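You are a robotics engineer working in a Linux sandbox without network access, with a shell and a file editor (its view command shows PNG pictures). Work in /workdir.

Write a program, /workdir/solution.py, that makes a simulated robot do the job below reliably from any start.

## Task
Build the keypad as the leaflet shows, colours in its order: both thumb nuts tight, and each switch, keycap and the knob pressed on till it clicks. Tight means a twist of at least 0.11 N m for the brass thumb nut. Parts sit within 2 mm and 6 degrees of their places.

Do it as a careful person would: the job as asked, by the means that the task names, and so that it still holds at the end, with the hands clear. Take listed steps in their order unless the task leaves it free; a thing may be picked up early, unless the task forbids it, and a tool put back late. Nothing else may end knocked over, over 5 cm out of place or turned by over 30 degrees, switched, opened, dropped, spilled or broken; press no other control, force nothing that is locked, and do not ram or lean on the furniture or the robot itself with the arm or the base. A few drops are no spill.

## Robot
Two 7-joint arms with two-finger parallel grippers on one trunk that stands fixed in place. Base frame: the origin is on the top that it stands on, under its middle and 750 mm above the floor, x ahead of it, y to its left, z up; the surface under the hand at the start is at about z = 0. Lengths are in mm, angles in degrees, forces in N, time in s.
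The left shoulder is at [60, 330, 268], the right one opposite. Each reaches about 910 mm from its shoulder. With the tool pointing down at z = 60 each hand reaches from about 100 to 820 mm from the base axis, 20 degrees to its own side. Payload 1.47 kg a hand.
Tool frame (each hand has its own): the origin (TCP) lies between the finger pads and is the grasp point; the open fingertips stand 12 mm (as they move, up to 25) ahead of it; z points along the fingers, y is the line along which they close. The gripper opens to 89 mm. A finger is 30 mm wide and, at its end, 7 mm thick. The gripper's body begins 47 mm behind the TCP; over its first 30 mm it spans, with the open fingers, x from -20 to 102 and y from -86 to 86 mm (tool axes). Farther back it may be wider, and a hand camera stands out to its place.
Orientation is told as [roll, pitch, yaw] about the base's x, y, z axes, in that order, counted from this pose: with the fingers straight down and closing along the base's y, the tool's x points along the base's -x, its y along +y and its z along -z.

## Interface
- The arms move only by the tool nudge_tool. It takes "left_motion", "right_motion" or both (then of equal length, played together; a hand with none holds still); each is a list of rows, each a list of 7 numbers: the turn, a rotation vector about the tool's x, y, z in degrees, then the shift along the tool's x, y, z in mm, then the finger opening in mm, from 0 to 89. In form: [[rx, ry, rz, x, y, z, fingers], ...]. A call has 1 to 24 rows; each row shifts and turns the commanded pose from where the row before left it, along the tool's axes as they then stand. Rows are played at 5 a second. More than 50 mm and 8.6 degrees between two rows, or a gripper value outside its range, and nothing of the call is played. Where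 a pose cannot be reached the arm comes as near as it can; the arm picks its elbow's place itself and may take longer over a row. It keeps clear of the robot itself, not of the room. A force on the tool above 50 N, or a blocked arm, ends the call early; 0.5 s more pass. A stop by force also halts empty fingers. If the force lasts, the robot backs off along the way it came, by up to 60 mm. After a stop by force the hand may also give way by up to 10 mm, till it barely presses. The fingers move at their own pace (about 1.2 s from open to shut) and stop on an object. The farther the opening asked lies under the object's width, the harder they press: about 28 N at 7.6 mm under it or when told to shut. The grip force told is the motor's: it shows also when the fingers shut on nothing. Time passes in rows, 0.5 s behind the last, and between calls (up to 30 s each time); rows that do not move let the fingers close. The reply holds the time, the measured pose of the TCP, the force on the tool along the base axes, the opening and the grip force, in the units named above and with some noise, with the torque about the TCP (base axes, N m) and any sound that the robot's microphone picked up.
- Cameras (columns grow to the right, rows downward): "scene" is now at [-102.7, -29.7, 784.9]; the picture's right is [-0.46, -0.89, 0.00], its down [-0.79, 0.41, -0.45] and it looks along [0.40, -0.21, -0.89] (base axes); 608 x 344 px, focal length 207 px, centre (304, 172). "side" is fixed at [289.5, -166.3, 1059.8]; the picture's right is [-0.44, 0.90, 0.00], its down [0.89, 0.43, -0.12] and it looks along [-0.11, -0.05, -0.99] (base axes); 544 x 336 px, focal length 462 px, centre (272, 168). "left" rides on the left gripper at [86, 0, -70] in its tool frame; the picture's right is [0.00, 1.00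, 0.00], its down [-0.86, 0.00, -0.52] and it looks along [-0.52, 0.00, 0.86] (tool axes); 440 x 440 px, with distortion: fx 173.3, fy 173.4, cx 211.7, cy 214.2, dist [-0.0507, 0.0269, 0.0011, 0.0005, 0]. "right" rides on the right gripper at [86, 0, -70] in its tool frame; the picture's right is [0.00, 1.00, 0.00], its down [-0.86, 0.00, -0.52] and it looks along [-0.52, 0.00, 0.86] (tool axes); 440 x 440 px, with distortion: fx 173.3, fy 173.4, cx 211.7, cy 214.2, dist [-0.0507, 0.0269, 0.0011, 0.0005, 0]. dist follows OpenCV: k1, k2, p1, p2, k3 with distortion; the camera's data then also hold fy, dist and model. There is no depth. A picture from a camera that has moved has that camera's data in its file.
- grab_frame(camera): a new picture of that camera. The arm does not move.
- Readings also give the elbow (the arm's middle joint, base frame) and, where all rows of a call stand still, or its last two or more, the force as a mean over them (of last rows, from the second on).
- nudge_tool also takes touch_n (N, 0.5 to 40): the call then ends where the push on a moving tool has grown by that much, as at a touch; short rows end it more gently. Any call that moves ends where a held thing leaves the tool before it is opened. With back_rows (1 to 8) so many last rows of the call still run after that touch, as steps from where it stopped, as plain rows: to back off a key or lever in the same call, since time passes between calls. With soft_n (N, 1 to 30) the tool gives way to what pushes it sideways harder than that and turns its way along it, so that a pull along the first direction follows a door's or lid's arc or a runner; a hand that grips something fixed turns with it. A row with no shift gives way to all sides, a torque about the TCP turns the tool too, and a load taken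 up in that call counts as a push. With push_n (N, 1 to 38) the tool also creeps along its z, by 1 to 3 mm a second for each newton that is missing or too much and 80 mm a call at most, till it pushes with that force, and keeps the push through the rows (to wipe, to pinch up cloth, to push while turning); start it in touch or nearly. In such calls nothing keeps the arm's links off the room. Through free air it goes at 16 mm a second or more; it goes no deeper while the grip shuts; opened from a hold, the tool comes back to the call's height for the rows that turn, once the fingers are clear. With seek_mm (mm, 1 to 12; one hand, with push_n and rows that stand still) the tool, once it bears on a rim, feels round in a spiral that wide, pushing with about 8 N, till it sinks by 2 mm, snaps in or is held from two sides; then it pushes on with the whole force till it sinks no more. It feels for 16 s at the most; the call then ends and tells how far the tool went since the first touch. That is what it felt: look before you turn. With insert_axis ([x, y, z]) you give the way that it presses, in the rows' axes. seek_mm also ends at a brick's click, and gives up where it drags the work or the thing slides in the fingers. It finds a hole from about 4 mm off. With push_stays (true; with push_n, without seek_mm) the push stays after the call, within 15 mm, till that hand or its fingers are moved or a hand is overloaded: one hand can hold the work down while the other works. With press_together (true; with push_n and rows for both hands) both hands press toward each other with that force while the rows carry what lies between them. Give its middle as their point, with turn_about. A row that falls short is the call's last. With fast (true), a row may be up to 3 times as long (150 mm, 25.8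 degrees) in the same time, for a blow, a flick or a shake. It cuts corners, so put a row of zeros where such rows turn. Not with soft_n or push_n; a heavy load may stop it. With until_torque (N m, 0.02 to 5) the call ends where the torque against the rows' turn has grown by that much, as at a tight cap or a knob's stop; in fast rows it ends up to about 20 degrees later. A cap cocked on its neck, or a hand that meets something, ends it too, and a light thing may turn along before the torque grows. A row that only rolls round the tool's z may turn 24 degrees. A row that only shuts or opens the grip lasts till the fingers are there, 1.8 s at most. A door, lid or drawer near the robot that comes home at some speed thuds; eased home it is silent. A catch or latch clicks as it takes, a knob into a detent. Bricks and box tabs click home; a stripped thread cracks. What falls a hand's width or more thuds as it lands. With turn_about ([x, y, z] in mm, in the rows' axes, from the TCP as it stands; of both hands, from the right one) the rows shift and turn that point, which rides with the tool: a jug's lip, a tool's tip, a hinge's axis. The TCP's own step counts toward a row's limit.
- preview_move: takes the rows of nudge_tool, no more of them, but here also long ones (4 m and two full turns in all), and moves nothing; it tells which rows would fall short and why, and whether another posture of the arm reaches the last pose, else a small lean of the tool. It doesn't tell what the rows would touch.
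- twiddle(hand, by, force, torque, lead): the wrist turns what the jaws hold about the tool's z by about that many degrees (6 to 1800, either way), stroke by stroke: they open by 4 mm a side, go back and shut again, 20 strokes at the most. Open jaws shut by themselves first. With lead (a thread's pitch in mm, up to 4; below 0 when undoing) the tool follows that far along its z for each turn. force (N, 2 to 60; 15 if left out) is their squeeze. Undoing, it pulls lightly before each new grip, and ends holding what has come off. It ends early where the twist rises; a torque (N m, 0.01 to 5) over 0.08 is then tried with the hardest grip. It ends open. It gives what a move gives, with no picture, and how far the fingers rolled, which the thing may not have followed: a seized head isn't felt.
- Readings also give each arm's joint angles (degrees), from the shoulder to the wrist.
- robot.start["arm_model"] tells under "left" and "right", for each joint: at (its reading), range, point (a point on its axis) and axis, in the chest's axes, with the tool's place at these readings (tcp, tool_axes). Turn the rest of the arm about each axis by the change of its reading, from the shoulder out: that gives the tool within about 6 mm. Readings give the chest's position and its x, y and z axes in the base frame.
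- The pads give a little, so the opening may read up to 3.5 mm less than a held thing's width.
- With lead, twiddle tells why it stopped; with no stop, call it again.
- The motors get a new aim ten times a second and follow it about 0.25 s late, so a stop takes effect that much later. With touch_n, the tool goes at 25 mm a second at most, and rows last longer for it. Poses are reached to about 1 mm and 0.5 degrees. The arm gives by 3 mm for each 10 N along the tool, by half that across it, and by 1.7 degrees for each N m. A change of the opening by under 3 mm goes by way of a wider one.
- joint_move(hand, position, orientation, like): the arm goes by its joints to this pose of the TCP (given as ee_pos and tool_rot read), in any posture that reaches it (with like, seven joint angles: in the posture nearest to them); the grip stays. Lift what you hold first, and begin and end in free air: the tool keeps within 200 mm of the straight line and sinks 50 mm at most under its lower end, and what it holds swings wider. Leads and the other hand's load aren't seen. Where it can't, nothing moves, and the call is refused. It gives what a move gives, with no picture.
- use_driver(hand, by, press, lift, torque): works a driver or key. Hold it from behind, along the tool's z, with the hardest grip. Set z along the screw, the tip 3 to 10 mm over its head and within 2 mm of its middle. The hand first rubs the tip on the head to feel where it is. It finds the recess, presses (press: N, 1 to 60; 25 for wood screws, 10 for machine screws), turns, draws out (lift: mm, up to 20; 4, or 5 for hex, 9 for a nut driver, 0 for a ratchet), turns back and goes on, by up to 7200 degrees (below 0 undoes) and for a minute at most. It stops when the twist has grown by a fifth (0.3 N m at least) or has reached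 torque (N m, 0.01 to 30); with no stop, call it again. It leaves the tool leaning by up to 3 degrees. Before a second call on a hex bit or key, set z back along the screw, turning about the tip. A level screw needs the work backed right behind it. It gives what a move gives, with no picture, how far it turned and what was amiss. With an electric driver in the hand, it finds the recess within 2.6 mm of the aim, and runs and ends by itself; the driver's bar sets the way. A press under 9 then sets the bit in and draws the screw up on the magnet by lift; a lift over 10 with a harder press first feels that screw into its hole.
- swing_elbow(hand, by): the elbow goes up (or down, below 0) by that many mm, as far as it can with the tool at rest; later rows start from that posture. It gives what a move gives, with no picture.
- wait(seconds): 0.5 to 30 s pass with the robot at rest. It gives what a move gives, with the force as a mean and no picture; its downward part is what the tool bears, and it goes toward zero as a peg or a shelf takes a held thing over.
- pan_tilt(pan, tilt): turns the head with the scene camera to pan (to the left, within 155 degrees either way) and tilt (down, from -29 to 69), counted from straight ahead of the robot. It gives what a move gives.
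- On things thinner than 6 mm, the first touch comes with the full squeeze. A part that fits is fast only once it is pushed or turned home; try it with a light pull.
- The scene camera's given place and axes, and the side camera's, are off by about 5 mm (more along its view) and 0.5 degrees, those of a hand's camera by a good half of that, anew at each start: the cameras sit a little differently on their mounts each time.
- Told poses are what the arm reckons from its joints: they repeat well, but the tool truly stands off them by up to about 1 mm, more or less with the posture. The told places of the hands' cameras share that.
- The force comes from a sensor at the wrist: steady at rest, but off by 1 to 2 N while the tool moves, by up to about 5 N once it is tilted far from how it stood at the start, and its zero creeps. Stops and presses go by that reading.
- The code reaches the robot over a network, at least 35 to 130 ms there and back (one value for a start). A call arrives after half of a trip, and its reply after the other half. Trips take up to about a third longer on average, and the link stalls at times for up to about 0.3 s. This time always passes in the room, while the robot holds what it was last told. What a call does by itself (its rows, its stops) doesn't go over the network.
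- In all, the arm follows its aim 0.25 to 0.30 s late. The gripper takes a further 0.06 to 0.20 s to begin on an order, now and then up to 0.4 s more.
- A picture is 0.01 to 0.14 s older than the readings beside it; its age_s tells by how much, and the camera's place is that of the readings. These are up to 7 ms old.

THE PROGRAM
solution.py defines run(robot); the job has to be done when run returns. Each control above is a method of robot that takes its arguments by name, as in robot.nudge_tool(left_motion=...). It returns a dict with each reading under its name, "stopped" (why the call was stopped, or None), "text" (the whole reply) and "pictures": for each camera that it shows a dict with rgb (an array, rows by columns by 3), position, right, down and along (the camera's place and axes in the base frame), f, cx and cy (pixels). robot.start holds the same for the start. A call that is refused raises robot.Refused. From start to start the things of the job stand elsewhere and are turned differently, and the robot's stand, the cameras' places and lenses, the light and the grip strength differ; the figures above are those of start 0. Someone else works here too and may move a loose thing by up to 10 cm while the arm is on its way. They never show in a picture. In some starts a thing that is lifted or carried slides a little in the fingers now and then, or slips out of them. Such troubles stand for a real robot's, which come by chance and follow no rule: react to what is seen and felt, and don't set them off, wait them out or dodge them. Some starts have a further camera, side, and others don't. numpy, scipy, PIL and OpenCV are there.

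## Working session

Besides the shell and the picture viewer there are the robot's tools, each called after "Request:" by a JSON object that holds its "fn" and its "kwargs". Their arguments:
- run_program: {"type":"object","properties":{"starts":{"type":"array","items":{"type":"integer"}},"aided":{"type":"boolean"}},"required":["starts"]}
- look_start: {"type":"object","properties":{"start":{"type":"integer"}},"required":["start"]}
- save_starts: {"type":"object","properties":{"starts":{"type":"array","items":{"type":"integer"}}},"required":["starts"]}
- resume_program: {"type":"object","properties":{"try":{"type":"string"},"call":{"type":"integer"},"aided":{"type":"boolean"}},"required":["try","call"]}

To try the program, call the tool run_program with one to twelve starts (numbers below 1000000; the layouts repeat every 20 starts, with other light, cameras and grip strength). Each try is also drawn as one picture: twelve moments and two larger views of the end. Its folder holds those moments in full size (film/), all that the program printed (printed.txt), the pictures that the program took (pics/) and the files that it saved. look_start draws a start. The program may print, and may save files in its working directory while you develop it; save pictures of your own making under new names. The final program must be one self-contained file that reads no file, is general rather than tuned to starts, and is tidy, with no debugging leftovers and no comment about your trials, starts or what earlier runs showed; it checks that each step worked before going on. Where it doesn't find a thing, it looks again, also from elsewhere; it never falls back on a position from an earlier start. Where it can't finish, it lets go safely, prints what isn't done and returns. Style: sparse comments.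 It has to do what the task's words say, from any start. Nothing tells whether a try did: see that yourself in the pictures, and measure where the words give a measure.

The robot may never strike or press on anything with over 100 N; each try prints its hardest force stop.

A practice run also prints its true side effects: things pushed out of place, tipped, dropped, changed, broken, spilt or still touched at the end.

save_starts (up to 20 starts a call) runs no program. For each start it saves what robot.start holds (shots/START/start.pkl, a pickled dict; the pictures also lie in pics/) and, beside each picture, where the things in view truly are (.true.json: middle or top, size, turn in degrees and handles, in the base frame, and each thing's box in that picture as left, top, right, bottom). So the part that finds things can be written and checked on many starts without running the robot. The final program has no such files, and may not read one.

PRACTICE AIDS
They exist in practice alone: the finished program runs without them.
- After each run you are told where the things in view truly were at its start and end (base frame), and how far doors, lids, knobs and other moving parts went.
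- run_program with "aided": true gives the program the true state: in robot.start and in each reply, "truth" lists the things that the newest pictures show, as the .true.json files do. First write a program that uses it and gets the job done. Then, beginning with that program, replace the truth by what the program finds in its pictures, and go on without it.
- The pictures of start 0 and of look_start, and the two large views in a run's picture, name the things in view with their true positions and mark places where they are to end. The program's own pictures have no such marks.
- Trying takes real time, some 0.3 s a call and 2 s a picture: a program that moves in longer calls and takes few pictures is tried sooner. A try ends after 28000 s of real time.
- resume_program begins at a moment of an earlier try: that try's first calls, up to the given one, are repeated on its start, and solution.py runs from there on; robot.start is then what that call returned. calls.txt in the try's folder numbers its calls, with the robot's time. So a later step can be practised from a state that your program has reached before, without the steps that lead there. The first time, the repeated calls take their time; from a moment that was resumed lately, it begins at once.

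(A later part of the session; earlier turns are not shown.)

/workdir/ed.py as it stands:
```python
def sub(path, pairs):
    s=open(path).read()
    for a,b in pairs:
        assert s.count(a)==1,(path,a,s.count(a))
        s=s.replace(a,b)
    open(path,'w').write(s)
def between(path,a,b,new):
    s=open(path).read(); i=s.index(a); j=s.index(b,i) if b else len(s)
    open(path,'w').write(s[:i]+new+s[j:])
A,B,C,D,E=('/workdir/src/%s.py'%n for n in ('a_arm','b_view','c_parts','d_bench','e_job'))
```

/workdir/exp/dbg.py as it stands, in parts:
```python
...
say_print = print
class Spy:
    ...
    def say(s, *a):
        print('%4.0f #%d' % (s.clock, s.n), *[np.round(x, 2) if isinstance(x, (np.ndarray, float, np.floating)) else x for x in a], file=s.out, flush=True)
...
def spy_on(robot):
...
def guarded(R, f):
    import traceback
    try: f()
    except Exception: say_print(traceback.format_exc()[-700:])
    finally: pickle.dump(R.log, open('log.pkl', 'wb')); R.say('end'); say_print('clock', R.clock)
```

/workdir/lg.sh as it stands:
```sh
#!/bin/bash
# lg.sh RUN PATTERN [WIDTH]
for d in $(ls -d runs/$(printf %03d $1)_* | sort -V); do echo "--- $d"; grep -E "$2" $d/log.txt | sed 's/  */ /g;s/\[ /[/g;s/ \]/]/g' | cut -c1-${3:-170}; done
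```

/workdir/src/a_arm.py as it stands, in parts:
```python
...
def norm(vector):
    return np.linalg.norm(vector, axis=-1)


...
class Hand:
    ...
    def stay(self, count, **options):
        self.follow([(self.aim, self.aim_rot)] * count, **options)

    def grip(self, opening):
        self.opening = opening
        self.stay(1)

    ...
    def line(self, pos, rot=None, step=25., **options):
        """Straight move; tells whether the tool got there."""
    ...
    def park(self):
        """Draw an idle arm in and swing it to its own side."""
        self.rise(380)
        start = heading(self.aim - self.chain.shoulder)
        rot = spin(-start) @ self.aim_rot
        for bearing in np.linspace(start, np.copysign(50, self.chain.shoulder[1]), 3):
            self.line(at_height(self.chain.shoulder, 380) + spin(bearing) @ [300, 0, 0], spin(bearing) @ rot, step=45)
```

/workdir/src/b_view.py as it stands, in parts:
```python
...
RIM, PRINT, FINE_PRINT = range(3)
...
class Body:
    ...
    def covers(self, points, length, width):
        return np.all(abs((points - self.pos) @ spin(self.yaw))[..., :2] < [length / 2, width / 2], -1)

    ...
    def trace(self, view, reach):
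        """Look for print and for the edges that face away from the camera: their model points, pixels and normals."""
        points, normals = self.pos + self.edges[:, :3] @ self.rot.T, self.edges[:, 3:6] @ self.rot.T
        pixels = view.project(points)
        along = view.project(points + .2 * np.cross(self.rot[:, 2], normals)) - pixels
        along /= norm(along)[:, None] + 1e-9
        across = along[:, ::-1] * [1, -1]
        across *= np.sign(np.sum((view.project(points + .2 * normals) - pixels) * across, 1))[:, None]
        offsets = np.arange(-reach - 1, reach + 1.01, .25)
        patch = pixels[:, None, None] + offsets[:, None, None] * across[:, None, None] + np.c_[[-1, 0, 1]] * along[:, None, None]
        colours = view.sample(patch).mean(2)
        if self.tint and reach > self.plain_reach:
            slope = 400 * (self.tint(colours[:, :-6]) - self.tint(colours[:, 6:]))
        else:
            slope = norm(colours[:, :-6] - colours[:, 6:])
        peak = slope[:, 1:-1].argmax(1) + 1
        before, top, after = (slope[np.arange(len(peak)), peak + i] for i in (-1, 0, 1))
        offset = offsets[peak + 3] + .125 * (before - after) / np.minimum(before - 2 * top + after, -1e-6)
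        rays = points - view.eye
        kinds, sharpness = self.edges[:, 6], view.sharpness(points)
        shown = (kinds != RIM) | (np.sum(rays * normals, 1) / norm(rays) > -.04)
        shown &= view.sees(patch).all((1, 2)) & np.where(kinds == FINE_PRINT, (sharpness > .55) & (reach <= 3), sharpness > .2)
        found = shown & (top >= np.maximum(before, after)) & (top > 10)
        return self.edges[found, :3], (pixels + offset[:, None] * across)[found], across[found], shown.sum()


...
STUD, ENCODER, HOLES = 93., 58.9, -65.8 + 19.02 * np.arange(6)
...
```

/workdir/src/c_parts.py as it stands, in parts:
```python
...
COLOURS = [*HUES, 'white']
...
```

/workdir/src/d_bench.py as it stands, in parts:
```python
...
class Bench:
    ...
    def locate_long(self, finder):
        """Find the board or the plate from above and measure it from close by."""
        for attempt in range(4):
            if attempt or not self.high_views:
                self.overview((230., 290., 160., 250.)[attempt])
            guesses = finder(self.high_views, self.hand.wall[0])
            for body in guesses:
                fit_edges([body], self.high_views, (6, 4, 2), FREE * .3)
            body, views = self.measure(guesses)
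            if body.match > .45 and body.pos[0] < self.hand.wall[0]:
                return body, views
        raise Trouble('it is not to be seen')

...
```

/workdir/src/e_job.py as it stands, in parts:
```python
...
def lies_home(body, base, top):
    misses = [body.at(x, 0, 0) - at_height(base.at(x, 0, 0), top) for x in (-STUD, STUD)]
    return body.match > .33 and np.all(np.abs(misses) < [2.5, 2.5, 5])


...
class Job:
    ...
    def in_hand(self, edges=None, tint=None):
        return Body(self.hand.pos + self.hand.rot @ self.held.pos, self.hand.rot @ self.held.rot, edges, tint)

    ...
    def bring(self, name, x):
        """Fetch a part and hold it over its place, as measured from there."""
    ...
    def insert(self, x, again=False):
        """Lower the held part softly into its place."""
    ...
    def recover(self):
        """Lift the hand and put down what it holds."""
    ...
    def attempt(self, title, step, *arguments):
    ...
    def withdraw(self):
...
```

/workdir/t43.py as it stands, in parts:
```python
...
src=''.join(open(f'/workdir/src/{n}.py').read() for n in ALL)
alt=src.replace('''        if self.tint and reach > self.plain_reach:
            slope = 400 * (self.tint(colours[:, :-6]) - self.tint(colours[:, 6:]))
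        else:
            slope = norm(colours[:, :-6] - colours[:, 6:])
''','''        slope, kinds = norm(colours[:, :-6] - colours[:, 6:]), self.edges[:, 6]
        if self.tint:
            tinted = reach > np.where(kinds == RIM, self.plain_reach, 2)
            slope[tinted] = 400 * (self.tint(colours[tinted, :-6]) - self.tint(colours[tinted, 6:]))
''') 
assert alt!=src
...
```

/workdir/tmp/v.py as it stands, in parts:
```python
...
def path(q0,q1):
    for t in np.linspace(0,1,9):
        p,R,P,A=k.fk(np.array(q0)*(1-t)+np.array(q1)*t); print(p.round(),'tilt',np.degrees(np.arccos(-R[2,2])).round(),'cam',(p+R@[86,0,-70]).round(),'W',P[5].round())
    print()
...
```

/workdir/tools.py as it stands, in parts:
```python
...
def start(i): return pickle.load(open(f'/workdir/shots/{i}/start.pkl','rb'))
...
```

```bash
cd /workdir && cat > /tmp/e3.py <<'EOF'
import sys; sys.path.insert(0,'/workdir')
from ed import *
sub(B,[('''        if self.tint and reach > self.plain_reach:
            slope = 400 * (self.tint(colours[:, :-6]) - self.tint(colours[:, 6:]))
        else:
            slope = norm(colours[:, :-6] - colours[:, 6:])
''','''        slope, kinds = norm(colours[:, :-6] - colours[:, 6:]), self.edges[:, 6]
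        if self.tint:
            tint, tinted = self.tint(colours), reach > np.where(kinds == RIM, self.plain_reach, 2)
            slope[tinted] = 400 * (tint[tinted, :-6] - tint[tinted, 6:])
'''),('''        rays = points - view.eye
        kinds, sharpness = self.edges[:, 6], view.sharpness(points)
''','''        rays, sharpness = points - view.eye, view.sharpness(points)
''')])
sub(E,[("body.match > .33 and","body.match > .45 and")])
EOF
python3 /tmp/e3.py
cat > exp/r6.py <<'EOF'

def run(robot):
    R, job = spy_on(robot); h = job.hand; b = job.bench; R.cap = 1250
    rng = np.random.RandomState(int(abs(robot.start['pictures']['right']['f']) * 1000) % 100000)
    travel, state = h.travel, dict(armed=False, busy=False)
    def dropping(pos, rot, flipped=None):
        if state['armed'] and h.firm and job.held and not state['busy'] and b.case.covers(np.array(pos), 330, 70):
            state.update(armed=False, busy=True)
            f = rng.choice([.35, .7, .85, 1., 1.]); start = h.aim.copy(); way = (pos - start) * [1, 1, 0]; way /= norm(way) + 1e-9
            try:
                end = start + f * (pos - start); end[2] = max(end[2], pos[2])
                travel(end - 30 * way * (f < 1), rot)
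                R.say('TEST DROP', f, job.in_hand().pos)
                h.opening = h.width + 14
                if f < 1: h.line(end + 10 * way, step=rng.choice([12, 25, 42]))
                else: h.line(end + np.r_[rng.uniform(-8, 8, 2), 0], step=5)
                h.stay(2); h.grip(0)
            finally: state['busy'] = False
        return travel(pos, rot, flipped)
    h.travel = dropping
    def nut():
        job.bring('brass nut', STUD); job.recover()
    def go():
        Hand(R, 'left').park(); job.attempt('case', b.explore)
        c = list(rng.permutation(COLOURS)); x = rng.choice(HOLES[1:5])
        steps = [('board', job.mount_board), ('plate', job.mount_plate), (c[0] + ' switch', job.snap_on, c[0] + ' switch', x), (c[1] + ' keycap', job.snap_on, c[1] + ' keycap', x),
                 ('nut', nut), ('knob', job.snap_on, 'black knob', ENCODER), (c[2] + ' switch', job.snap_on, c[2] + ' switch', x + 19.02), (c[3] + ' keycap', job.snap_on, c[3] + ' keycap', x + 19.02)]
        for i, step in enumerate(steps):
            state['armed'] = True
            try: job.attempt(*step)
            except Stuck as e:
                R.say('STUCK', step[0], e); say_print('STUCK', step[0], e)
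                if i < 2: break
        job.withdraw()
    guarded(R, go)
EOF
./mk.sh exp/r6.py && timeout 500 python3 fake.py 0 9 15 2>&1 | tail -5 | cut -c1-200; cat mk.sh
```

```text
0 418 [] ['fold'] []
9 420 [] ['fold'] []
15 460 [] ['fold', 'fold', 'shift red switch', 'fold', 'shift green keycap', 'shift yellow keycap'] []
#!/bin/bash
./build.sh src/a_arm.py src/b_view.py src/c_parts.py src/d_bench.py src/e_job.py exp/dbg.py "$@"
```

Request:
{"fn": "run_program", "kwargs": {"starts": [40,41,42,44,45,46,47,48,50,51,53,55], "aided": true}}

```text
start 40: the program ran to its end; ended at 215 s after 132 calls; force stops 0; side effects: none; picture: runs/026_start40/film.png
truly, at the start (base frame, mm): circuit board middle [199.0, -160.0, 26.0], turned -90.0 degrees; switch plate middle [199.0, -410.0, 19.0], turned -90.0 degrees; brass thumb nut middle [175.0, 0.0, 12.0], turned -63.0 degrees; brass thumb nut middle [201.0, -565.0, 12.0], turned -90.0 degrees; green key switch middle [309.0, -490.0, 14.0], turned -86.0 degrees; green keycap middle [276.0, -83.0, 12.0], turned 24.0 degrees; red key switch middle [242.0, -92.0, 14.0], turned 170.0 degrees; red keycap middle [248.0, -432.0, 12.0], turned 23.0 degrees; yellow key switch middle [259.0, -490.0, 14.0], turned -81.0 degrees; yellow keycap middle [262.0, 36.0, 12.0], turned 127.0 degrees; blue key switch middle [310.0, -120.0, 14.0], turned 56.0 degrees; blue keycap middle [319.0, -421.0, 12.0], turned 42.0 degrees; white key switch middle [306.0, 12.0, 14.0], turned -25.0 degrees; white keycap middle [309.0, -540.0, 12.0], turned -96.0 degrees; purple key switch middle [259.0, -540.0, 14.0], turned -100.0 degrees; purple keycap middle [217.0, -28.0, 12.0], turned -18.0 degrees
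truly, at the end (base frame, mm): circuit board middle [337.0, -289.0, 21.0], turned -90.0 degrees; switch plate middle [199.0, -410.0, 19.0], turned -90.0 degrees; brass thumb nut middle [175.0, 0.0, 12.0], turned -63.0 degrees; brass thumb nut middle [201.0, -565.0, 12.0], turned -90.0 degrees; green key switch middle [309.0, -490.0, 14.0], turned -86.0 degrees; green keycap middle [276.0, -83.0, 12.0], turned 24.0 degrees; red key switch middle [242.0, -92.0, 14.0], turned 170.0 degrees; red keycap middle [248.0, -432.0, 12.0], turned 23.0 degrees; yellow key switch middle [259.0, -490.0, 14.0], turned -81.0 degrees; yellow keycap middle [262.0, 36.0, 12.0], turned 127.0 degrees; blue key switch middle [310.0, -120.0, 14.0], turned 56.0 degrees; blue keycap middle [319.0, -421.0, 12.0], turned 42.0 degrees; white key switch middle [306.0, 12.0, 14.0], turned -25.0 degrees; white keycap middle [309.0, -540.0, 12.0], turned -96.0 degrees; purple key switch middle [259.0, -540.0, 14.0], turned -100.0 degrees; purple keycap middle [217.0, -28.0, 12.0], turned -18.0 degrees
board: it slipped in the fingers
board: the arm cannot get there
board: the arm cannot get there
board: the arm cannot get there
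board: the arm cannot get there
board: the arm cannot get there
board: the arm cannot get there
board: the arm cannot get there
board: the arm cannot get there
board: the arm cannot get there
board: the arm cannot get there
board: the arm cannot get there
STUCK board it went wrong too often
clock 215.2

start 41: the program ran to its end; ended at 1252 s after 773 calls; force stops 0; side effects: pad cap purple is still touched; picture: runs/026_start41/film.png
truly, at the start (base frame, mm): circuit board middle [198.0, -146.0, 26.0], turned -90.0 degrees; switch plate middle [199.0, -410.0, 19.0], turned -90.0 degrees; brass thumb nut middle [245.0, -40.0, 12.0], turned -72.0 degrees; brass thumb nut middle [201.0, -565.0, 12.0], turned -90.0 degrees; green key switch middle [279.0, -526.0, 14.0], turned 91.0 degrees; green keycap middle [259.0, -80.0, 12.0], turned -94.0 degrees; red key switch middle [195.0, 35.0, 14.0], turned -44.0 degrees; red keycap middle [259.0, -440.0, 12.0], turned -83.0 degrees; yellow key switch middle [304.0, -472.0, 14.0], turned 100.0 degrees; yellow keycap middle [288.0, 42.0, 12.0], turned -31.0 degrees; blue key switch middle [304.0, -124.0, 14.0], turned -24.0 degrees; blue keycap middle [272.0, -486.0, 12.0], turned -5.0 degrees; white key switch middle [314.0, 5.0, 14.0], turned 45.0 degrees; white keycap middle [309.0, -540.0, 12.0], turned -96.0 degrees; purple key switch middle [235.0, -549.0, 14.0], turned 20.0 degrees; purple keycap middle [304.0, -67.0, 12.0], turned -144.0 degrees
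truly, at the end (base frame, mm): circuit board middle [293.0, -285.0, 34.0], turned -90.0 degrees; switch plate middle [293.0, -285.0, 28.0], turned -90.0 degrees; brass thumb nut middle [245.0, -40.0, 12.0], turned -72.0 degrees; brass thumb nut middle [201.0, -565.0, 12.0], turned -90.0 degrees; green key switch middle [279.0, -526.0, 14.0], turned 91.0 degrees; green keycap middle [259.0, -80.0, 12.0], turned -94.0 degrees; red key switch middle [195.0, 35.0, 14.0], turned -45.0 degrees; red keycap middle [261.0, -439.0, 12.0], turned -82.0 degrees; yellow key switch middle [307.0, -502.0, 14.0], turned 100.0 degrees; yellow keycap middle [288.0, 42.0, 12.0], turned -32.0 degrees; blue key switch middle [308.0, -111.0, 14.0], turned 11.0 degrees; blue keycap middle [272.0, -486.0, 12.0], turned -5.0 degrees; white key switch middle [290.0, -119.0, 14.0], turned 37.0 degrees; white keycap middle [309.0, -540.0, 12.0], turned -96.0 degrees; purple key switch middle [235.0, -549.0, 14.0], turned 20.0 degrees; purple keycap middle [262.0, 0.0, 65.0], turned -1.0 degrees
board: it slipped in the fingers
plate: it slipped in the fingers
white switch: it slipped in the fingers
STUCK white switch the white switch is not to be seen
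purple keycap: it slipped in the fingers
purple keycap: it slipped in the fingers
purple keycap: it slipped in the fingers
purple keycap: it slipped in the fingers
e 299, in hop
    return self.swing(pos, rot, joints)
           ~~~~~~~~~~^^^^^^^^^^^^^^^^^^
  File "solution.py", line 268, in swing
    self.read(self.robot.joint_move(hand=self.side, position=[float(v) for v in pos],
              ~~~~~~~~~~~~~~~~~~~~~^^^^^^^^^^^^^^^^^^^^^^^^^^^^^^^^^^^^^^^^^^^^^^^^^^
                                    orientation=[float(v) for v in angles], like=[float(v) for v in joints]))
                                    ^^^^^^^^^^^^^^^^^^^^^^^^^^^^^^^^^^^^^^^^^^^^^^^^^^^^^^^^^^^^^^^^^^^^^^^^
  File "solution.py", line 1735, in call
    if s.clock > s.cap: raise SystemError('clock cap')
                        ^^^^^^^^^^^^^^^^^^^^^^^^^^^^^^
SystemError: clock cap

clock 1252.4

start 42: the program ran to its end; ended at 139 s after 123 calls; force stops 0; side effects: none; picture: runs/026_start42/film.png
truly, at the start (base frame, mm): circuit board middle [168.0, 47.0, 16.0], turned -96.0 degrees; switch plate middle [199.0, -310.0, 19.0], turned -90.0 degrees; brass thumb nut middle [266.0, -31.0, 12.0], turned -115.0 degrees; brass thumb nut middle [250.0, -383.0, 12.0], turned -137.0 degrees; green key switch middle [309.0, -390.0, 14.0], turned -86.0 degrees; green keycap middle [320.0, 138.0, 12.0], turned -23.0 degrees; red key switch middle [309.0, 70.0, 14.0], turned -97.0 degrees; red keycap middle [259.0, -340.0, 12.0], turned -83.0 degrees; yellow key switch middle [259.0, -424.0, 14.0], turned -2.0 degrees; yellow keycap middle [188.0, -176.0, 12.0], turned 19.0 degrees; blue key switch middle [235.0, -105.0, 14.0], turned -140.0 degrees; blue keycap middle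 [309.0, -340.0, 12.0], turned -87.0 degrees; white key switch middle [110.0, -114.0, 8.0], turned 121.0 degrees; white keycap middle [309.0, -440.0, 12.0], turned -96.0 degrees; purple key switch middle [231.0, -455.0, 14.0], turned 18.0 degrees; purple keycap middle [282.0, 133.0, 12.0], turned 88.0 degrees
truly, at the end (base frame, mm): circuit board middle [291.0, -184.0, 43.0], turned -91.0 degrees; switch plate middle [199.0, -310.0, 19.0], turned -90.0 degrees; brass thumb nut middle [266.0, -31.0, 12.0], turned -115.0 degrees; brass thumb nut middle [250.0, -383.0, 12.0], turned -137.0 degrees; green key switch middle [309.0, -390.0, 14.0], turned -86.0 degrees; green keycap middle [320.0, 138.0, 12.0], turned -23.0 degrees; red key switch middle [309.0, 70.0, 14.0], turned -97.0 degrees; red keycap middle [259.0, -340.0, 12.0], turned -83.0 degrees; yellow key switch middle [259.0, -424.0, 14.0], turned -2.0 degrees; yellow keycap middle [188.0, -176.0, 12.0], turned 19.0 degrees; blue key switch middle [235.0, -105.0, 14.0], turned -140.0 degrees; blue keycap middle [309.0, -340.0, 12.0], turned -87.0 degrees; white key switch middle [110.0, -114.0, 8.0], turned 121.0 degrees; white keycap middle [309.0, -440.0, 12.0], turned -96.0 degrees; purple key switch middle [231.0, -455.0, 14.0], turned 18.0 degrees; purple keycap middle [282.0, 133.0, 12.0], turned 88.0 degrees
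board: it slipped in the fingers
board: the arm cannot get there
board: the arm cannot get there
board: the arm cannot get there
board: the arm cannot get there
board: the arm cannot get there
board: the arm cannot get there
board: the arm cannot get there
board: the arm cannot get there
board: the arm cannot get there
board: the arm cannot get there
board: the arm cannot get there
STUCK board it went wrong too often
clock 138.6

start 44: the program ran to its end; ended at 202 s after 166 calls; force stops 0; side effects: none; picture: runs/026_start44/film.png
truly, at the start (base frame, mm): circuit board middle [191.0, -36.0, 22.0], turned 86.0 degrees; switch plate middle [199.0, -410.0, 19.0], turned -90.0 degrees; brass thumb nut middle [157.0, -1.0, 6.0], turned 6.0 degrees; brass thumb nut middle [201.0, -565.0, 12.0], turned -90.0 degrees; green key switch middle [309.0, -490.0, 14.0], turned -86.0 degrees; green keycap middle [307.0, 30.0, 12.0], turned 42.0 degrees; red key switch middle [271.0, -2.0, 14.0], turned 81.0 degrees; red keycap middle [259.0, -440.0, 12.0], turned -83.0 degrees; yellow key switch middle [259.0, -490.0, 14.0], turned -81.0 degrees; yellow keycap middle [287.0, -65.0, 12.0], turned 51.0 degrees; blue key switch middle [266.0, 65.0, 7.0], turned -8.0 degrees; blue keycap middle [298.0, -445.0, 12.0], turned 118.0 degrees; white key switch middle [322.0, -18.0, 14.0], turned -154.0 degrees; white keycap middle [319.0, -560.0, 12.0], turned -142.0 degrees; purple key switch middle [259.0, -540.0, 14.0], turned -100.0 degrees; purple keycap middle [257.0, -127.0, 12.0], turned 137.0 degrees
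truly, at the end (base frame, mm): circuit board middle [301.0, -286.0, 46.0], turned -90.0 degrees; switch plate middle [199.0, -410.0, 19.0], turned -90.0 degrees; brass thumb nut middle [201.0, -565.0, 12.0], turned -90.0 degrees; green key switch middle [309.0, -490.0, 14.0], turned -86.0 degrees; green keycap middle [307.0, 30.0, 12.0], turned 41.0 degrees; red key switch middle [271.0, -2.0, 14.0], turned 81.0 degrees; red keycap middle [259.0, -440.0, 12.0], turned -83.0 degrees; yellow key switch middle [259.0, -490.0, 14.0], turned -81.0 degrees; yellow keycap middle [287.0, -65.0, 12.0], turned 51.0 degrees; blue key switch middle [266.0, 65.0, 7.0], turned -8.0 degrees; blue keycap middle [298.0, -445.0, 12.0], turned 118.0 degrees; white key switch middle [322.0, -18.0, 14.0], turned -154.0 degrees; white keycap middle [319.0, -560.0, 12.0], turned -142.0 degrees; purple key switch middle [259.0, -540.0, 14.0], turned -100.0 degrees; purple keycap middle [257.0, -127.0, 12.0], turned 137.0 degrees; volume knob middle [284.0, -588.0, 14.0], turned -90.0 degrees
board: it slipped in the fingers
board: the fingers did not get it
board: the fingers did not get it
board: the fingers did not get it
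board: the fingers did not get it
board: the fingers did not get it
board: the fingers did not get it
board: the arm cannot get there
board: the arm cannot get there
board: the arm cannot get there
board: the arm cannot get there
board: the arm cannot get there
STUCK board it went wrong too often
clock 202.4

start 45: the program ran to its end; ended at 152 s after 120 calls; force stops 0; side effects: none; picture: runs/026_start45/film.png
truly, at the start (base frame, mm): circuit board middle [186.0, -149.0, 26.0], turned 104.0 degrees; switch plate middle [199.0, -410.0, 19.0], turned -90.0 degrees; brass thumb nut middle [249.0, 57.0, 8.0], turned -2.0 degrees; brass thumb nut middle [201.0, -565.0, 12.0], turned -90.0 degrees; green key switch middle [309.0, -490.0, 14.0], turned -86.0 degrees; green keycap middle [245.0, -68.0, 12.0], turned 21.0 degrees; red key switch middle [286.0, -27.0, 14.0], turned -43.0 degrees; red keycap middle [259.0, -440.0, 12.0], turned -83.0 degrees; yellow key switch middle [259.0, -490.0, 14.0], turned -81.0 degrees; yellow keycap middle [287.0, 15.0, 12.0], turned -4.0 degrees; blue key switch middle [193.0, -13.0, 14.0], turned -50.0 degrees; blue keycap middle [309.0, -440.0, 12.0], turned -87.0 degrees; white key switch middle [309.0, -130.0, 14.0], turned -84.0 degrees; white keycap middle [309.0, -540.0, 12.0], turned -96.0 degrees; purple key switch middle [259.0, -540.0, 14.0], turned -100.0 degrees; purple keycap middle [236.0, 2.0, 12.0], turned -99.0 degrees
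truly, at the end (base frame, mm): circuit board middle [295.0, -284.0, 43.0], turned -89.0 degrees; switch plate middle [199.0, -410.0, 19.0], turned -90.0 degrees; brass thumb nut middle [249.0, 57.0, 8.0], turned -2.0 degrees; brass thumb nut middle [201.0, -565.0, 12.0], turned -90.0 degrees; green key switch middle [309.0, -490.0, 14.0], turned -86.0 degrees; green keycap middle [245.0, -68.0, 12.0], turned 21.0 degrees; red key switch middle [286.0, -27.0, 14.0], turned -43.0 degrees; red keycap middle [259.0, -440.0, 12.0], turned -83.0 degrees; yellow key switch middle [259.0, -490.0, 14.0], turned -81.0 degrees; yellow keycap middle [287.0, 15.0, 12.0], turned -4.0 degrees; blue key switch middle [193.0, -13.0, 14.0], turned -50.0 degrees; blue keycap middle [309.0, -440.0, 12.0], turned -87.0 degrees; white key switch middle [309.0, -130.0, 14.0], turned -84.0 degrees; white keycap middle [309.0, -540.0, 12.0], turned -96.0 degrees; purple key switch middle [259.0, -540.0, 14.0], turned -100.0 degrees; purple keycap middle [236.0, 2.0, 12.0], turned -99.0 degrees
board: it slipped in the fingers
board: the arm cannot get there
board: the arm cannot get there
board: the arm cannot get there
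board: the arm cannot get there
board: the arm cannot get there
board: the arm cannot get there
board: the arm cannot get there
board: the arm cannot get there
board: the arm cannot get there
board: the arm cannot get there
board: the arm cannot get there
STUCK board it went wrong too often
clock 151.5

start 46: the program ran to its end; ended at 438 s after 317 calls; force stops 0; side effects: none; picture: runs/026_start46/film.png
truly, at the start (base frame, mm): circuit board middle [186.0, -232.0, 26.0], turned -91.0 degrees; switch plate middle [199.0, -510.0, 19.0], turned -90.0 degrees; brass thumb nut middle [201.0, -105.0, 12.0], turned -90.0 degrees; brass thumb nut middle [216.0, -665.0, 12.0], turned -120.0 degrees; green key switch middle [309.0, -590.0, 14.0], turned -86.0 degrees; green keycap middle [205.0, -59.0, 12.0], turned 31.0 degrees; red key switch middle [234.0, -118.0, 14.0], turned -153.0 degrees; red keycap middle [259.0, -540.0, 12.0], turned -83.0 degrees; yellow key switch middle [259.0, -590.0, 14.0], turned -81.0 degrees; yellow keycap middle [258.0, -214.0, 12.0], turned -3.0 degrees; blue key switch middle [322.0, -227.0, 14.0], turned 177.0 degrees; blue keycap middle [309.0, -540.0, 12.0], turned -87.0 degrees; white key switch middle [148.0, -112.0, 7.0], turned 122.0 degrees; white keycap middle [305.0, -663.0, 12.0], turned 71.0 degrees; purple key switch middle [259.0, -640.0, 14.0], turned -100.0 degrees; purple keycap middle [252.0, -46.0, 10.0], turned 159.0 degrees
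truly, at the end (base frame, mm): circuit board middle [293.0, -386.0, 34.0], turned -90.0 degrees; switch plate middle [236.0, -461.0, 9.0], turned -86.0 degrees; brass thumb nut middle [201.0, -105.0, 12.0], turned -90.0 degrees; brass thumb nut middle [216.0, -665.0, 12.0], turned -120.0 degrees; green key switch middle [309.0, -590.0, 14.0], turned -86.0 degrees; green keycap middle [205.0, -59.0, 12.0], turned 31.0 degrees; red key switch middle [234.0, -118.0, 14.0], turned -153.0 degrees; red keycap middle [295.0, -552.0, 12.0], turned -148.0 degrees; yellow key switch middle [259.0, -590.0, 14.0], turned -81.0 degrees; yellow keycap middle [258.0, -214.0, 12.0], turned -3.0 degrees; blue key switch middle [322.0, -227.0, 14.0], turned 177.0 degrees; blue keycap middle [335.0, -540.0, 12.0], turned -104.0 degrees; white key switch middle [148.0, -112.0, 7.0], turned 122.0 degrees; white keycap middle [305.0, -663.0, 12.0], turned 71.0 degrees; purple key switch middle [259.0, -640.0, 14.0], turned -100.0 degrees; purple keycap middle [253.0, -46.0, 9.0], turned 162.0 degrees
board: it slipped in the fingers
plate: it slipped in the fingers
plate: the fingers did not get down to it
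plate: the fingers did not get down to it
plate: the fingers did not get down to it
plate: the fingers did not get down to it
plate: the fingers did not get down to it
plate: the fingers did not get down to it
plate: the fingers did not get down to it
plate: the fingers did not get down to it
plate: the fingers did not get down to it
plate: the fingers did not get down to it
plate: the fingers did not get down to it
STUCK plate it went wrong too often
clock 437.9

start 47: the program ran to its end; ended at 221 s after 150 calls; force stops 0; side effects: none; picture: runs/026_start47/film.png
truly, at the start (base frame, mm): circuit board middle [199.0, -160.0, 26.0], turned -90.0 degrees; switch plate middle [199.0, -410.0, 19.0], turned -90.0 degrees; brass thumb nut middle [313.0, 51.0, 8.0], turned 164.0 degrees; brass thumb nut middle [201.0, -565.0, 12.0], turned -90.0 degrees; green key switch middle [309.0, -522.0, 14.0], turned 131.0 degrees; green keycap middle [194.0, 27.0, 12.0], turned -42.0 degrees; red key switch middle [249.0, 23.0, 14.0], turned 3.0 degrees; red keycap middle [259.0, -440.0, 12.0], turned -83.0 degrees; yellow key switch middle [259.0, -490.0, 14.0], turned -81.0 degrees; yellow keycap middle [309.0, -80.0, 12.0], turned -99.0 degrees; blue key switch middle [304.0, -36.0, 14.0], turned 127.0 degrees; blue keycap middle [309.0, -440.0, 12.0], turned -87.0 degrees; white key switch middle [309.0, -130.0, 14.0], turned -84.0 degrees; white keycap middle [306.0, -555.0, 12.0], turned 2.0 degrees; purple key switch middle [293.0, -480.0, 14.0], turned 27.0 degrees; purple keycap middle [183.0, -18.0, 12.0], turned -142.0 degrees
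truly, at the end (base frame, mm): circuit board middle [293.0, -287.0, 50.0], turned -90.0 degrees; switch plate middle [199.0, -410.0, 19.0], turned -90.0 degrees; brass thumb nut middle [312.0, 51.0, 8.0], turned 164.0 degrees; brass thumb nut middle [201.0, -565.0, 12.0], turned -90.0 degrees; green key switch middle [309.0, -522.0, 14.0], turned 131.0 degrees; green keycap middle [194.0, 27.0, 12.0], turned -42.0 degrees; red key switch middle [249.0, 23.0, 14.0], turned 3.0 degrees; red keycap middle [259.0, -440.0, 12.0], turned -83.0 degrees; yellow key switch middle [259.0, -490.0, 14.0], turned -81.0 degrees; yellow keycap middle [309.0, -80.0, 12.0], turned -99.0 degrees; blue key switch middle [304.0, -36.0, 14.0], turned 127.0 degrees; blue keycap middle [309.0, -440.0, 12.0], turned -87.0 degrees; white key switch middle [309.0, -130.0, 14.0], turned -84.0 degrees; white keycap middle [306.0, -555.0, 12.0], turned 2.0 degrees; purple key switch middle [293.0, -480.0, 14.0], turned 27.0 degrees; purple keycap middle [183.0, -18.0, 12.0], turned -142.0 degrees
board: it slipped in the fingers
board: the fingers did not get it
board: the arm cannot get there
board: the arm cannot get there
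board: the arm cannot get there
board: the arm cannot get there
board: the fingers did not get it
board: the arm cannot get there
board: the fingers did not get it
board: the arm cannot get there
board: the arm cannot get there
board: the fingers did not get it
STUCK board it went wrong too often
clock 221.3

start 48: the program ran to its end; ended at 168 s after 123 calls; force stops 0; side effects: none; picture: runs/026_start48/film.png
truly, at the start (base frame, mm): circuit board middle [194.0, -224.0, 26.0], turned 71.0 degrees; switch plate middle [199.0, -510.0, 19.0], turned -90.0 degrees; brass thumb nut middle [201.0, -665.0, 12.0], turned -90.0 degrees; green key switch middle [231.0, -374.0, 14.0], turned -162.0 degrees; green keycap middle [309.0, -73.0, 12.0], turned 86.0 degrees; red key switch middle [313.0, -120.0, 14.0], turned 36.0 degrees; red keycap middle [253.0, -527.0, 12.0], turned 126.0 degrees; yellow key switch middle [276.0, -582.0, 14.0], turned -175.0 degrees; yellow keycap middle [309.0, -180.0, 12.0], turned -99.0 degrees; blue key switch middle [301.0, -218.0, 14.0], turned -124.0 degrees; blue keycap middle [309.0, -540.0, 12.0], turned -87.0 degrees; white key switch middle [266.0, -84.0, 14.0], turned 138.0 degrees; white keycap middle [309.0, -640.0, 12.0], turned -96.0 degrees; purple key switch middle [259.0, -640.0, 14.0], turned -100.0 degrees; purple keycap middle [175.0, -118.0, 12.0], turned -70.0 degrees; volume knob middle [258.0, -697.0, 14.0], turned -98.0 degrees
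truly, at the end (base frame, mm): circuit board middle [295.0, -384.0, 43.0], turned -89.0 degrees; switch plate middle [199.0, -510.0, 19.0], turned -90.0 degrees; brass thumb nut middle [157.0, -219.0, 6.0], turned -86.0 degrees; brass thumb nut middle [201.0, -665.0, 12.0], turned -90.0 degrees; green key switch middle [231.0, -374.0, 14.0], turned -162.0 degrees; green keycap middle [309.0, -73.0, 12.0], turned 86.0 degrees; red key switch middle [313.0, -120.0, 14.0], turned 35.0 degrees; red keycap middle [253.0, -527.0, 12.0], turned 126.0 degrees; yellow key switch middle [276.0, -582.0, 14.0], turned -176.0 degrees; yellow keycap middle [309.0, -180.0, 12.0], turned -99.0 degrees; blue key switch middle [301.0, -218.0, 14.0], turned -124.0 degrees; blue keycap middle [309.0, -540.0, 12.0], turned -87.0 degrees; white key switch middle [266.0, -84.0, 14.0], turned 138.0 degrees; white keycap middle [309.0, -640.0, 12.0], turned -96.0 degrees; purple key switch middle [259.0, -640.0, 14.0], turned -100.0 degrees; volume knob middle [258.0, -697.0, 14.0], turned -98.0 degrees
board: it slipped in the fingers
board: the arm cannot get there
board: the arm cannot get there
board: the arm cannot get there
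board: the arm cannot get there
board: the arm cannot get there
board: the arm cannot get there
board: the arm cannot get there
board: the arm cannot get there
board: the arm cannot get there
board: the arm cannot get there
board: the arm cannot get there
STUCK board it went wrong too often
clock 168.3

start 50: the program ran to its end; ended at 144 s after 124 calls; force stops 0; side effects: none; picture: runs/026_start50/film.png
truly, at the start (base frame, mm): circuit board middle [165.0, -2.0, 16.0], turned -109.0 degrees; switch plate middle [199.0, -410.0, 19.0], turned -90.0 degrees; brass thumb nut middle [201.0, -5.0, 12.0], turned -90.0 degrees; brass thumb nut middle [217.0, -538.0, 12.0], turned -9.0 degrees; green key switch middle [309.0, -490.0, 14.0], turned -86.0 degrees; green keycap middle [213.0, -140.0, 12.0], turned -55.0 degrees; red key switch middle [280.0, 28.0, 14.0], turned -128.0 degrees; red keycap middle [259.0, -440.0, 12.0], turned -83.0 degrees; yellow key switch middle [259.0, -490.0, 14.0], turned -81.0 degrees; yellow keycap middle [255.0, -145.0, 12.0], turned 76.0 degrees; blue key switch middle [208.0, -223.0, 14.0], turned -64.0 degrees; blue keycap middle [309.0, -440.0, 12.0], turned -87.0 degrees; white key switch middle [297.0, -129.0, 14.0], turned -17.0 degrees; white keycap middle [309.0, -540.0, 12.0], turned -96.0 degrees; purple key switch middle [246.0, -569.0, 14.0], turned 0.0 degrees; purple keycap middle [248.0, -69.0, 12.0], turned -169.0 degrees
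truly, at the end (base frame, mm): circuit board middle [295.0, -284.0, 43.0], turned -89.0 degrees; switch plate middle [199.0, -410.0, 19.0], turned -90.0 degrees; brass thumb nut middle [201.0, -5.0, 12.0], turned -90.0 degrees; brass thumb nut middle [217.0, -538.0, 12.0], turned -9.0 degrees; green key switch middle [309.0, -490.0, 14.0], turned -86.0 degrees; green keycap middle [213.0, -140.0, 12.0], turned -55.0 degrees; red key switch middle [280.0, 28.0, 14.0], turned -128.0 degrees; red keycap middle [259.0, -440.0, 12.0], turned -83.0 degrees; yellow key switch middle [259.0, -490.0, 14.0], turned -81.0 degrees; yellow keycap middle [255.0, -145.0, 12.0], turned 75.0 degrees; blue key switch middle [208.0, -223.0, 14.0], turned -64.0 degrees; blue keycap middle [309.0, -440.0, 12.0], turned -87.0 degrees; white key switch middle [297.0, -129.0, 14.0], turned -17.0 degrees; white keycap middle [309.0, -540.0, 12.0], turned -96.0 degrees; purple key switch middle [246.0, -569.0, 14.0], turned 0.0 degrees; purple keycap middle [248.0, -69.0, 12.0], turned -169.0 degrees
board: it slipped in the fingers
board: the arm cannot get there
board: the arm cannot get there
board: the arm cannot get there
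board: the arm cannot get there
board: the arm cannot get there
board: the arm cannot get there
board: the arm cannot get there
board: the arm cannot get there
board: the arm cannot get there
board: the arm cannot get there
board: the arm cannot get there
STUCK board it went wrong too often
clock 143.5

start 51: the program ran to its end; ended at 223 s after 122 calls; force stops 0; side effects: none; picture: runs/026_start51/film.png
truly, at the start (base frame, mm): circuit board middle [158.0, -170.0, 15.0], turned -92.0 degrees; switch plate middle [199.0, -410.0, 19.0], turned -90.0 degrees; brass thumb nut middle [320.0, -88.0, 12.0], turned 48.0 degrees; brass thumb nut middle [201.0, -565.0, 12.0], turned -90.0 degrees; green key switch middle [309.0, -490.0, 14.0], turned -86.0 degrees; green keycap middle [257.0, 37.0, 12.0], turned 22.0 degrees; red key switch middle [210.0, -224.0, 14.0], turned 10.0 degrees; red keycap middle [259.0, -440.0, 12.0], turned -83.0 degrees; yellow key switch middle [259.0, -490.0, 14.0], turned -81.0 degrees; yellow keycap middle [161.0, 33.0, 10.0], turned -142.0 degrees; blue key switch middle [325.0, 40.0, 14.0], turned -21.0 degrees; blue keycap middle [309.0, -440.0, 12.0], turned -87.0 degrees; white key switch middle [236.0, -172.0, 14.0], turned 156.0 degrees; white keycap middle [321.0, -564.0, 12.0], turned -66.0 degrees; purple key switch middle [278.0, -556.0, 14.0], turned -80.0 degrees; purple keycap middle [240.0, -112.0, 12.0], turned 13.0 degrees
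truly, at the end (base frame, mm): circuit board middle [299.0, -285.0, 47.0], turned -89.0 degrees; switch plate middle [199.0, -410.0, 19.0], turned -90.0 degrees; brass thumb nut middle [320.0, -88.0, 12.0], turned 48.0 degrees; brass thumb nut middle [201.0, -565.0, 12.0], turned -90.0 degrees; green key switch middle [309.0, -490.0, 14.0], turned -86.0 degrees; green keycap middle [257.0, 37.0, 12.0], turned 22.0 degrees; red key switch middle [210.0, -224.0, 14.0], turned 10.0 degrees; red keycap middle [259.0, -440.0, 12.0], turned -83.0 degrees; yellow key switch middle [259.0, -490.0, 14.0], turned -81.0 degrees; yellow keycap middle [161.0, 33.0, 10.0], turned -142.0 degrees; blue key switch middle [325.0, 40.0, 14.0], turned -21.0 degrees; blue keycap middle [309.0, -440.0, 12.0], turned -87.0 degrees; white key switch middle [236.0, -172.0, 14.0], turned 156.0 degrees; white keycap middle [321.0, -564.0, 12.0], turned -66.0 degrees; purple key switch middle [278.0, -556.0, 14.0], turned -80.0 degrees; purple keycap middle [240.0, -112.0, 12.0], turned 13.0 degrees
board: it slipped in the fingers
board: the arm cannot get there
board: the arm cannot get there
board: the arm cannot get there
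board: the arm cannot get there
board: the arm cannot get there
board: the arm cannot get there
board: the arm cannot get there
board: the arm cannot get there
board: the arm cannot get there
board: the arm cannot get there
board: the arm cannot get there
STUCK board it went wrong too often
clock 222.6

start 53: the program ran to its end; ended at 165 s after 137 calls; force stops 0; side effects: none; picture: runs/026_start53/film.png
truly, at the start (base frame, mm): circuit board middle [199.0, -60.0, 26.0], turned -90.0 degrees; switch plate middle [199.0, -310.0, 19.0], turned -90.0 degrees; brass thumb nut middle [308.0, 52.0, 12.0], turned -59.0 degrees; brass thumb nut middle [196.0, -440.0, 12.0], turned 71.0 degrees; green key switch middle [309.0, -390.0, 14.0], turned -86.0 degrees; green keycap middle [167.0, 95.0, 12.0], turned -43.0 degrees; red key switch middle [168.0, 133.0, 14.0], turned -55.0 degrees; red keycap middle [255.0, -353.0, 12.0], turned -3.0 degrees; yellow key switch middle [259.0, -390.0, 14.0], turned -81.0 degrees; yellow keycap middle [289.0, 8.0, 12.0], turned -42.0 degrees; blue key switch middle [259.0, -30.0, 14.0], turned -93.0 degrees; blue keycap middle [309.0, -340.0, 12.0], turned -87.0 degrees; white key switch middle [212.0, 76.0, 14.0], turned -141.0 degrees; white keycap middle [309.0, -440.0, 12.0], turned -96.0 degrees; purple key switch middle [259.0, -440.0, 14.0], turned -100.0 degrees; purple keycap middle [256.0, 135.0, 12.0], turned -95.0 degrees
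truly, at the end (base frame, mm): circuit board middle [337.0, -182.0, 21.0], turned -90.0 degrees; switch plate middle [199.0, -310.0, 19.0], turned -90.0 degrees; brass thumb nut middle [308.0, 52.0, 12.0], turned -59.0 degrees; brass thumb nut middle [196.0, -440.0, 12.0], turned 71.0 degrees; green key switch middle [309.0, -390.0, 14.0], turned -86.0 degrees; green keycap middle [167.0, 95.0, 12.0], turned -43.0 degrees; red key switch middle [168.0, 133.0, 14.0], turned -55.0 degrees; red keycap middle [255.0, -353.0, 12.0], turned -3.0 degrees; yellow key switch middle [259.0, -390.0, 14.0], turned -81.0 degrees; yellow keycap middle [289.0, 8.0, 12.0], turned -42.0 degrees; blue key switch middle [259.0, -30.0, 14.0], turned -93.0 degrees; blue keycap middle [309.0, -340.0, 12.0], turned -87.0 degrees; white key switch middle [212.0, 76.0, 14.0], turned -141.0 degrees; white keycap middle [309.0, -440.0, 12.0], turned -96.0 degrees; purple key switch middle [259.0, -440.0, 14.0], turned -100.0 degrees; purple keycap middle [256.0, 135.0, 12.0], turned -95.0 degrees
board: it slipped in the fingers
board: the arm cannot get there
board: the arm cannot get there
board: the arm cannot get there
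board: the arm cannot get there
board: the arm cannot get there
board: the arm cannot get there
board: the arm cannot get there
board: the arm cannot get there
board: the arm cannot get there
board: the arm cannot get there
board: the arm cannot get there
STUCK board it went wrong too often
clock 165.3

start 55: the program ran to its end; ended at 340 s after 214 calls; force stops 0; side effects: none; picture: runs/026_start55/film.png
truly, at the start (base frame, mm): circuit board middle [317.0, 122.0, 23.0], turned -175.0 degrees; switch plate middle [199.0, -310.0, 19.0], turned -90.0 degrees; brass thumb nut middle [247.0, 86.0, 12.0], turned -90.0 degrees; brass thumb nut middle [207.0, -440.0, 12.0], turned -60.0 degrees; green key switch middle [309.0, -390.0, 14.0], turned -86.0 degrees; green keycap middle [159.0, -20.0, 9.0], turned 3.0 degrees; red key switch middle [145.0, 143.0, 7.0], turned 60.0 degrees; red keycap middle [259.0, -340.0, 12.0], turned -83.0 degrees; yellow key switch middle [259.0, -390.0, 14.0], turned -81.0 degrees; yellow keycap middle [263.0, 155.0, 9.0], turned -11.0 degrees; blue key switch middle [307.0, 37.0, 14.0], turned -109.0 degrees; blue keycap middle [324.0, -354.0, 12.0], turned -173.0 degrees; white key switch middle [187.0, -176.0, 14.0], turned 89.0 degrees; white keycap middle [309.0, -440.0, 12.0], turned -96.0 degrees; purple key switch middle [259.0, -440.0, 14.0], turned -100.0 degrees; purple keycap middle [254.0, -18.0, 12.0], turned 44.0 degrees
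truly, at the end (base frame, mm): circuit board middle [294.0, -186.0, 34.0], turned -90.0 degrees; switch plate middle [298.0, -182.0, 41.0], turned -91.0 degrees; brass thumb nut middle [247.0, 85.0, 12.0], turned -90.0 degrees; brass thumb nut middle [207.0, -440.0, 12.0], turned -60.0 degrees; green key switch middle [309.0, -390.0, 14.0], turned -86.0 degrees; green keycap middle [159.0, -20.0, 9.0], turned 3.0 degrees; red key switch middle [145.0, 143.0, 7.0], turned 60.0 degrees; red keycap middle [259.0, -340.0, 12.0], turned -83.0 degrees; yellow key switch middle [259.0, -390.0, 14.0], turned -81.0 degrees; yellow keycap middle [263.0, 155.0, 9.0], turned -11.0 degrees; blue key switch middle [278.0, -15.0, 14.0], turned -108.0 degrees; blue keycap middle [324.0, -354.0, 12.0], turned -173.0 degrees; white key switch middle [187.0, -176.0, 14.0], turned 89.0 degrees; white keycap middle [309.0, -440.0, 12.0], turned -96.0 degrees; purple key switch middle [259.0, -440.0, 14.0], turned -100.0 degrees; purple keycap middle [254.0, -18.0, 12.0], turned 44.0 degrees
board: it slipped in the fingers
plate: it slipped in the fingers
plate: the arm cannot get there
plate: the arm cannot get there
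plate: the arm cannot get there
plate: the arm cannot get there
plate: the arm cannot get there
plate: the arm cannot get there
plate: the arm cannot get there
plate: the arm cannot get there
plate: the arm cannot get there
plate: the arm cannot get there
plate: the arm cannot get there
STUCK plate it went wrong too often
clock 340.2
```

```bash
cd /workdir; cp -r src src_026; for s in 40 42 44 45 46 47 48 50 51 53 55; do echo "-- $s"; awk '/TEST DROP/{n++} n>=1' runs/026_start$s/log.txt | grep -E "TEST|measure|plan|took|release|\* nudge" | sed 's/  */ /g;s/\[ /[/g;s/ \]/]/g;s/^ //' | cut -c1-135 | awk -v s=$s '{a[NR]=$0} END{st=1; if(s==46||s==55){for(i=1;i<=NR;i++) if(a[i]~/TEST/) st=i}; for(i=st;i<st+(s==44||s==46||s==47?6:2)&&i<=NR;i++) print a[i]}'; done
```

```text
-- 40
66 #42 TEST DROP 1.0 [293.33 -284.68 64.56]
93 #61 measure 0.76 [331.84 -289.15 14.3] -89.93 37.33 [0.37 0.72 0.18 0.21] ([337.0, -289.0, 21.0], -90.0, 36)
-- 42
57 #42 TEST DROP 1.0 [292.41 -184.48 65.17]
79 #62 measure 0.6 [291.52 -184.35 33.83] -91.21 4.92 [0.79 0.41 0.79 0.41] ([291.0, -184.0, 43.0], -91.0, 5)
-- 44
60 #40 TEST DROP 1.0 [293.37 -286.04 65.06]
83 #62 measure 0.52 [293.38 -286.58 41.72] -88.83 3.14 [0.42 0.76 0.42 0.75] ([294.0, -287.0, 50.0], -89.0, 0)
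83 #62 plan 0.1 [58.9 0.07 30.3] open 26 direct True flip False yaw -88.83
97 #76 measure 0.49 [293.52 -286.65 41.65] -88.86 2.5 [0.44 0.75 0.45 0.75] ([294.0, -287.0, 50.0], -89.0, 0)
97 #76 plan 0.08 [0.05 -58.9 29.77] open 26 direct True flip False yaw -178.86
114 #89 measure 0.49 [293.68 -286.88 41.33] -88.88 2.19 [0.47 0.81 0.47 0.81] ([294.0, -287.0, 50.0], -89.0, 0)
-- 45
59 #41 TEST DROP 1.0 [292.25 -284.76 64.78]
82 #59 measure 0.51 [294.15 -284.07 34.58] -89.08 5.15 [0.89 0.53 0.89 0.53] ([295.0, -284.0, 43.0], -89.0, 5)
-- 46
176 #101 TEST DROP 0.35 [214.7 -490.2 70.36]
206 #119 measure 0.43 [236.4 -460.93 10.82] -86.17 1.44 [0.96] ([236.0, -461.0, 9.0], -86.0, 0)
206 #119 plan 0.04 [70. -0. 20.21] open 60 direct True flip True yaw -86.17
217 #130 * nudge_tool {'touch_n': 4} [241.6, -530.8, 36.9] [0.3, -0.3, 2.0] stopped in row 5 : touch
230 #138 measure 0.31 [236.35 -461.28 10.77] -86.13 3.2 [0.88] ([236.0, -461.0, 9.0], -86.0, 0)
230 #138 plan 0.04 [70. 0. 20.38] open 60 direct True flip True yaw -86.13
-- 47
70 #42 TEST DROP 1.0 [293.59 -285.76 64.99]
94 #60 measure 0.7 [292.63 -286.42 41.33] -89.94 2.89 [0.23 0.45 0.77 0.43] ([292.0, -287.0, 50.0], -90.0, 0)
94 #60 plan 0.09 [58.9 0.06 30.48] open 26 direct True flip True yaw -89.94
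113 #74 measure 0.69 [292.96 -286.52 40.71] -89.84 2.22 [0.77 0.41 0.78 0.41] ([293.0, -287.0, 50.0], -90.0, 0)
122 #80 measure 0.69 [292.9 -286.62 40.94] -89.81 1.88 [0.81 0.43 0.8 0.43] ([293.0, -287.0, 50.0], -90.0, 0)
131 #86 measure 0.71 [292.8 -286.75 41.06] -89.85 2.49 [0.79 0.47 0.78 0.46] ([293.0, -287.0, 50.0], -90.0, 0)
-- 48
68 #44 TEST DROP 1.0 [292.36 -385.23 65.29]
92 #62 measure 0.72 [294.4 -385.11 34.03] -88.82 4.64 [0.52 0.92 0.51 0.92] ([295.0, -384.0, 43.0], -89.0, 5)
-- 50
56 #41 TEST DROP 1.0 [293.17 -285.21 64.97]
82 #63 measure 0.61 [294.69 -284.71 34.45] -89.0 4.72 [0.43 0.81 0.8 0.42] ([295.0, -284.0, 43.0], -89.0, 5)
-- 51
70 #43 TEST DROP 1.0 [294.22 -284.93 64.82]
96 #61 measure 0.68 [295.36 -284.78 38.9] -88.88 28.12 [0.77 0.44 0.75 0.43] ([299.0, -285.0, 47.0], -89.0, 27)
-- 53
57 #42 TEST DROP 1.0 [294.09 -185.41 64.8]
80 #62 measure 0.75 [331.27 -182.21 18.1] -89.85 42.47 [0.36 0.48 0.49 0.36] ([337.0, -182.0, 21.0], -90.0, 36)
-- 55
184 #120 TEST DROP 1.0 [294.25 -186.69 64.78]
215 #139 measure 0.44 [344.95 -364.4 13.71] -93.06 24.52 [0.24] ([298.0, -182.0, 41.0], -91.0, 36)
```

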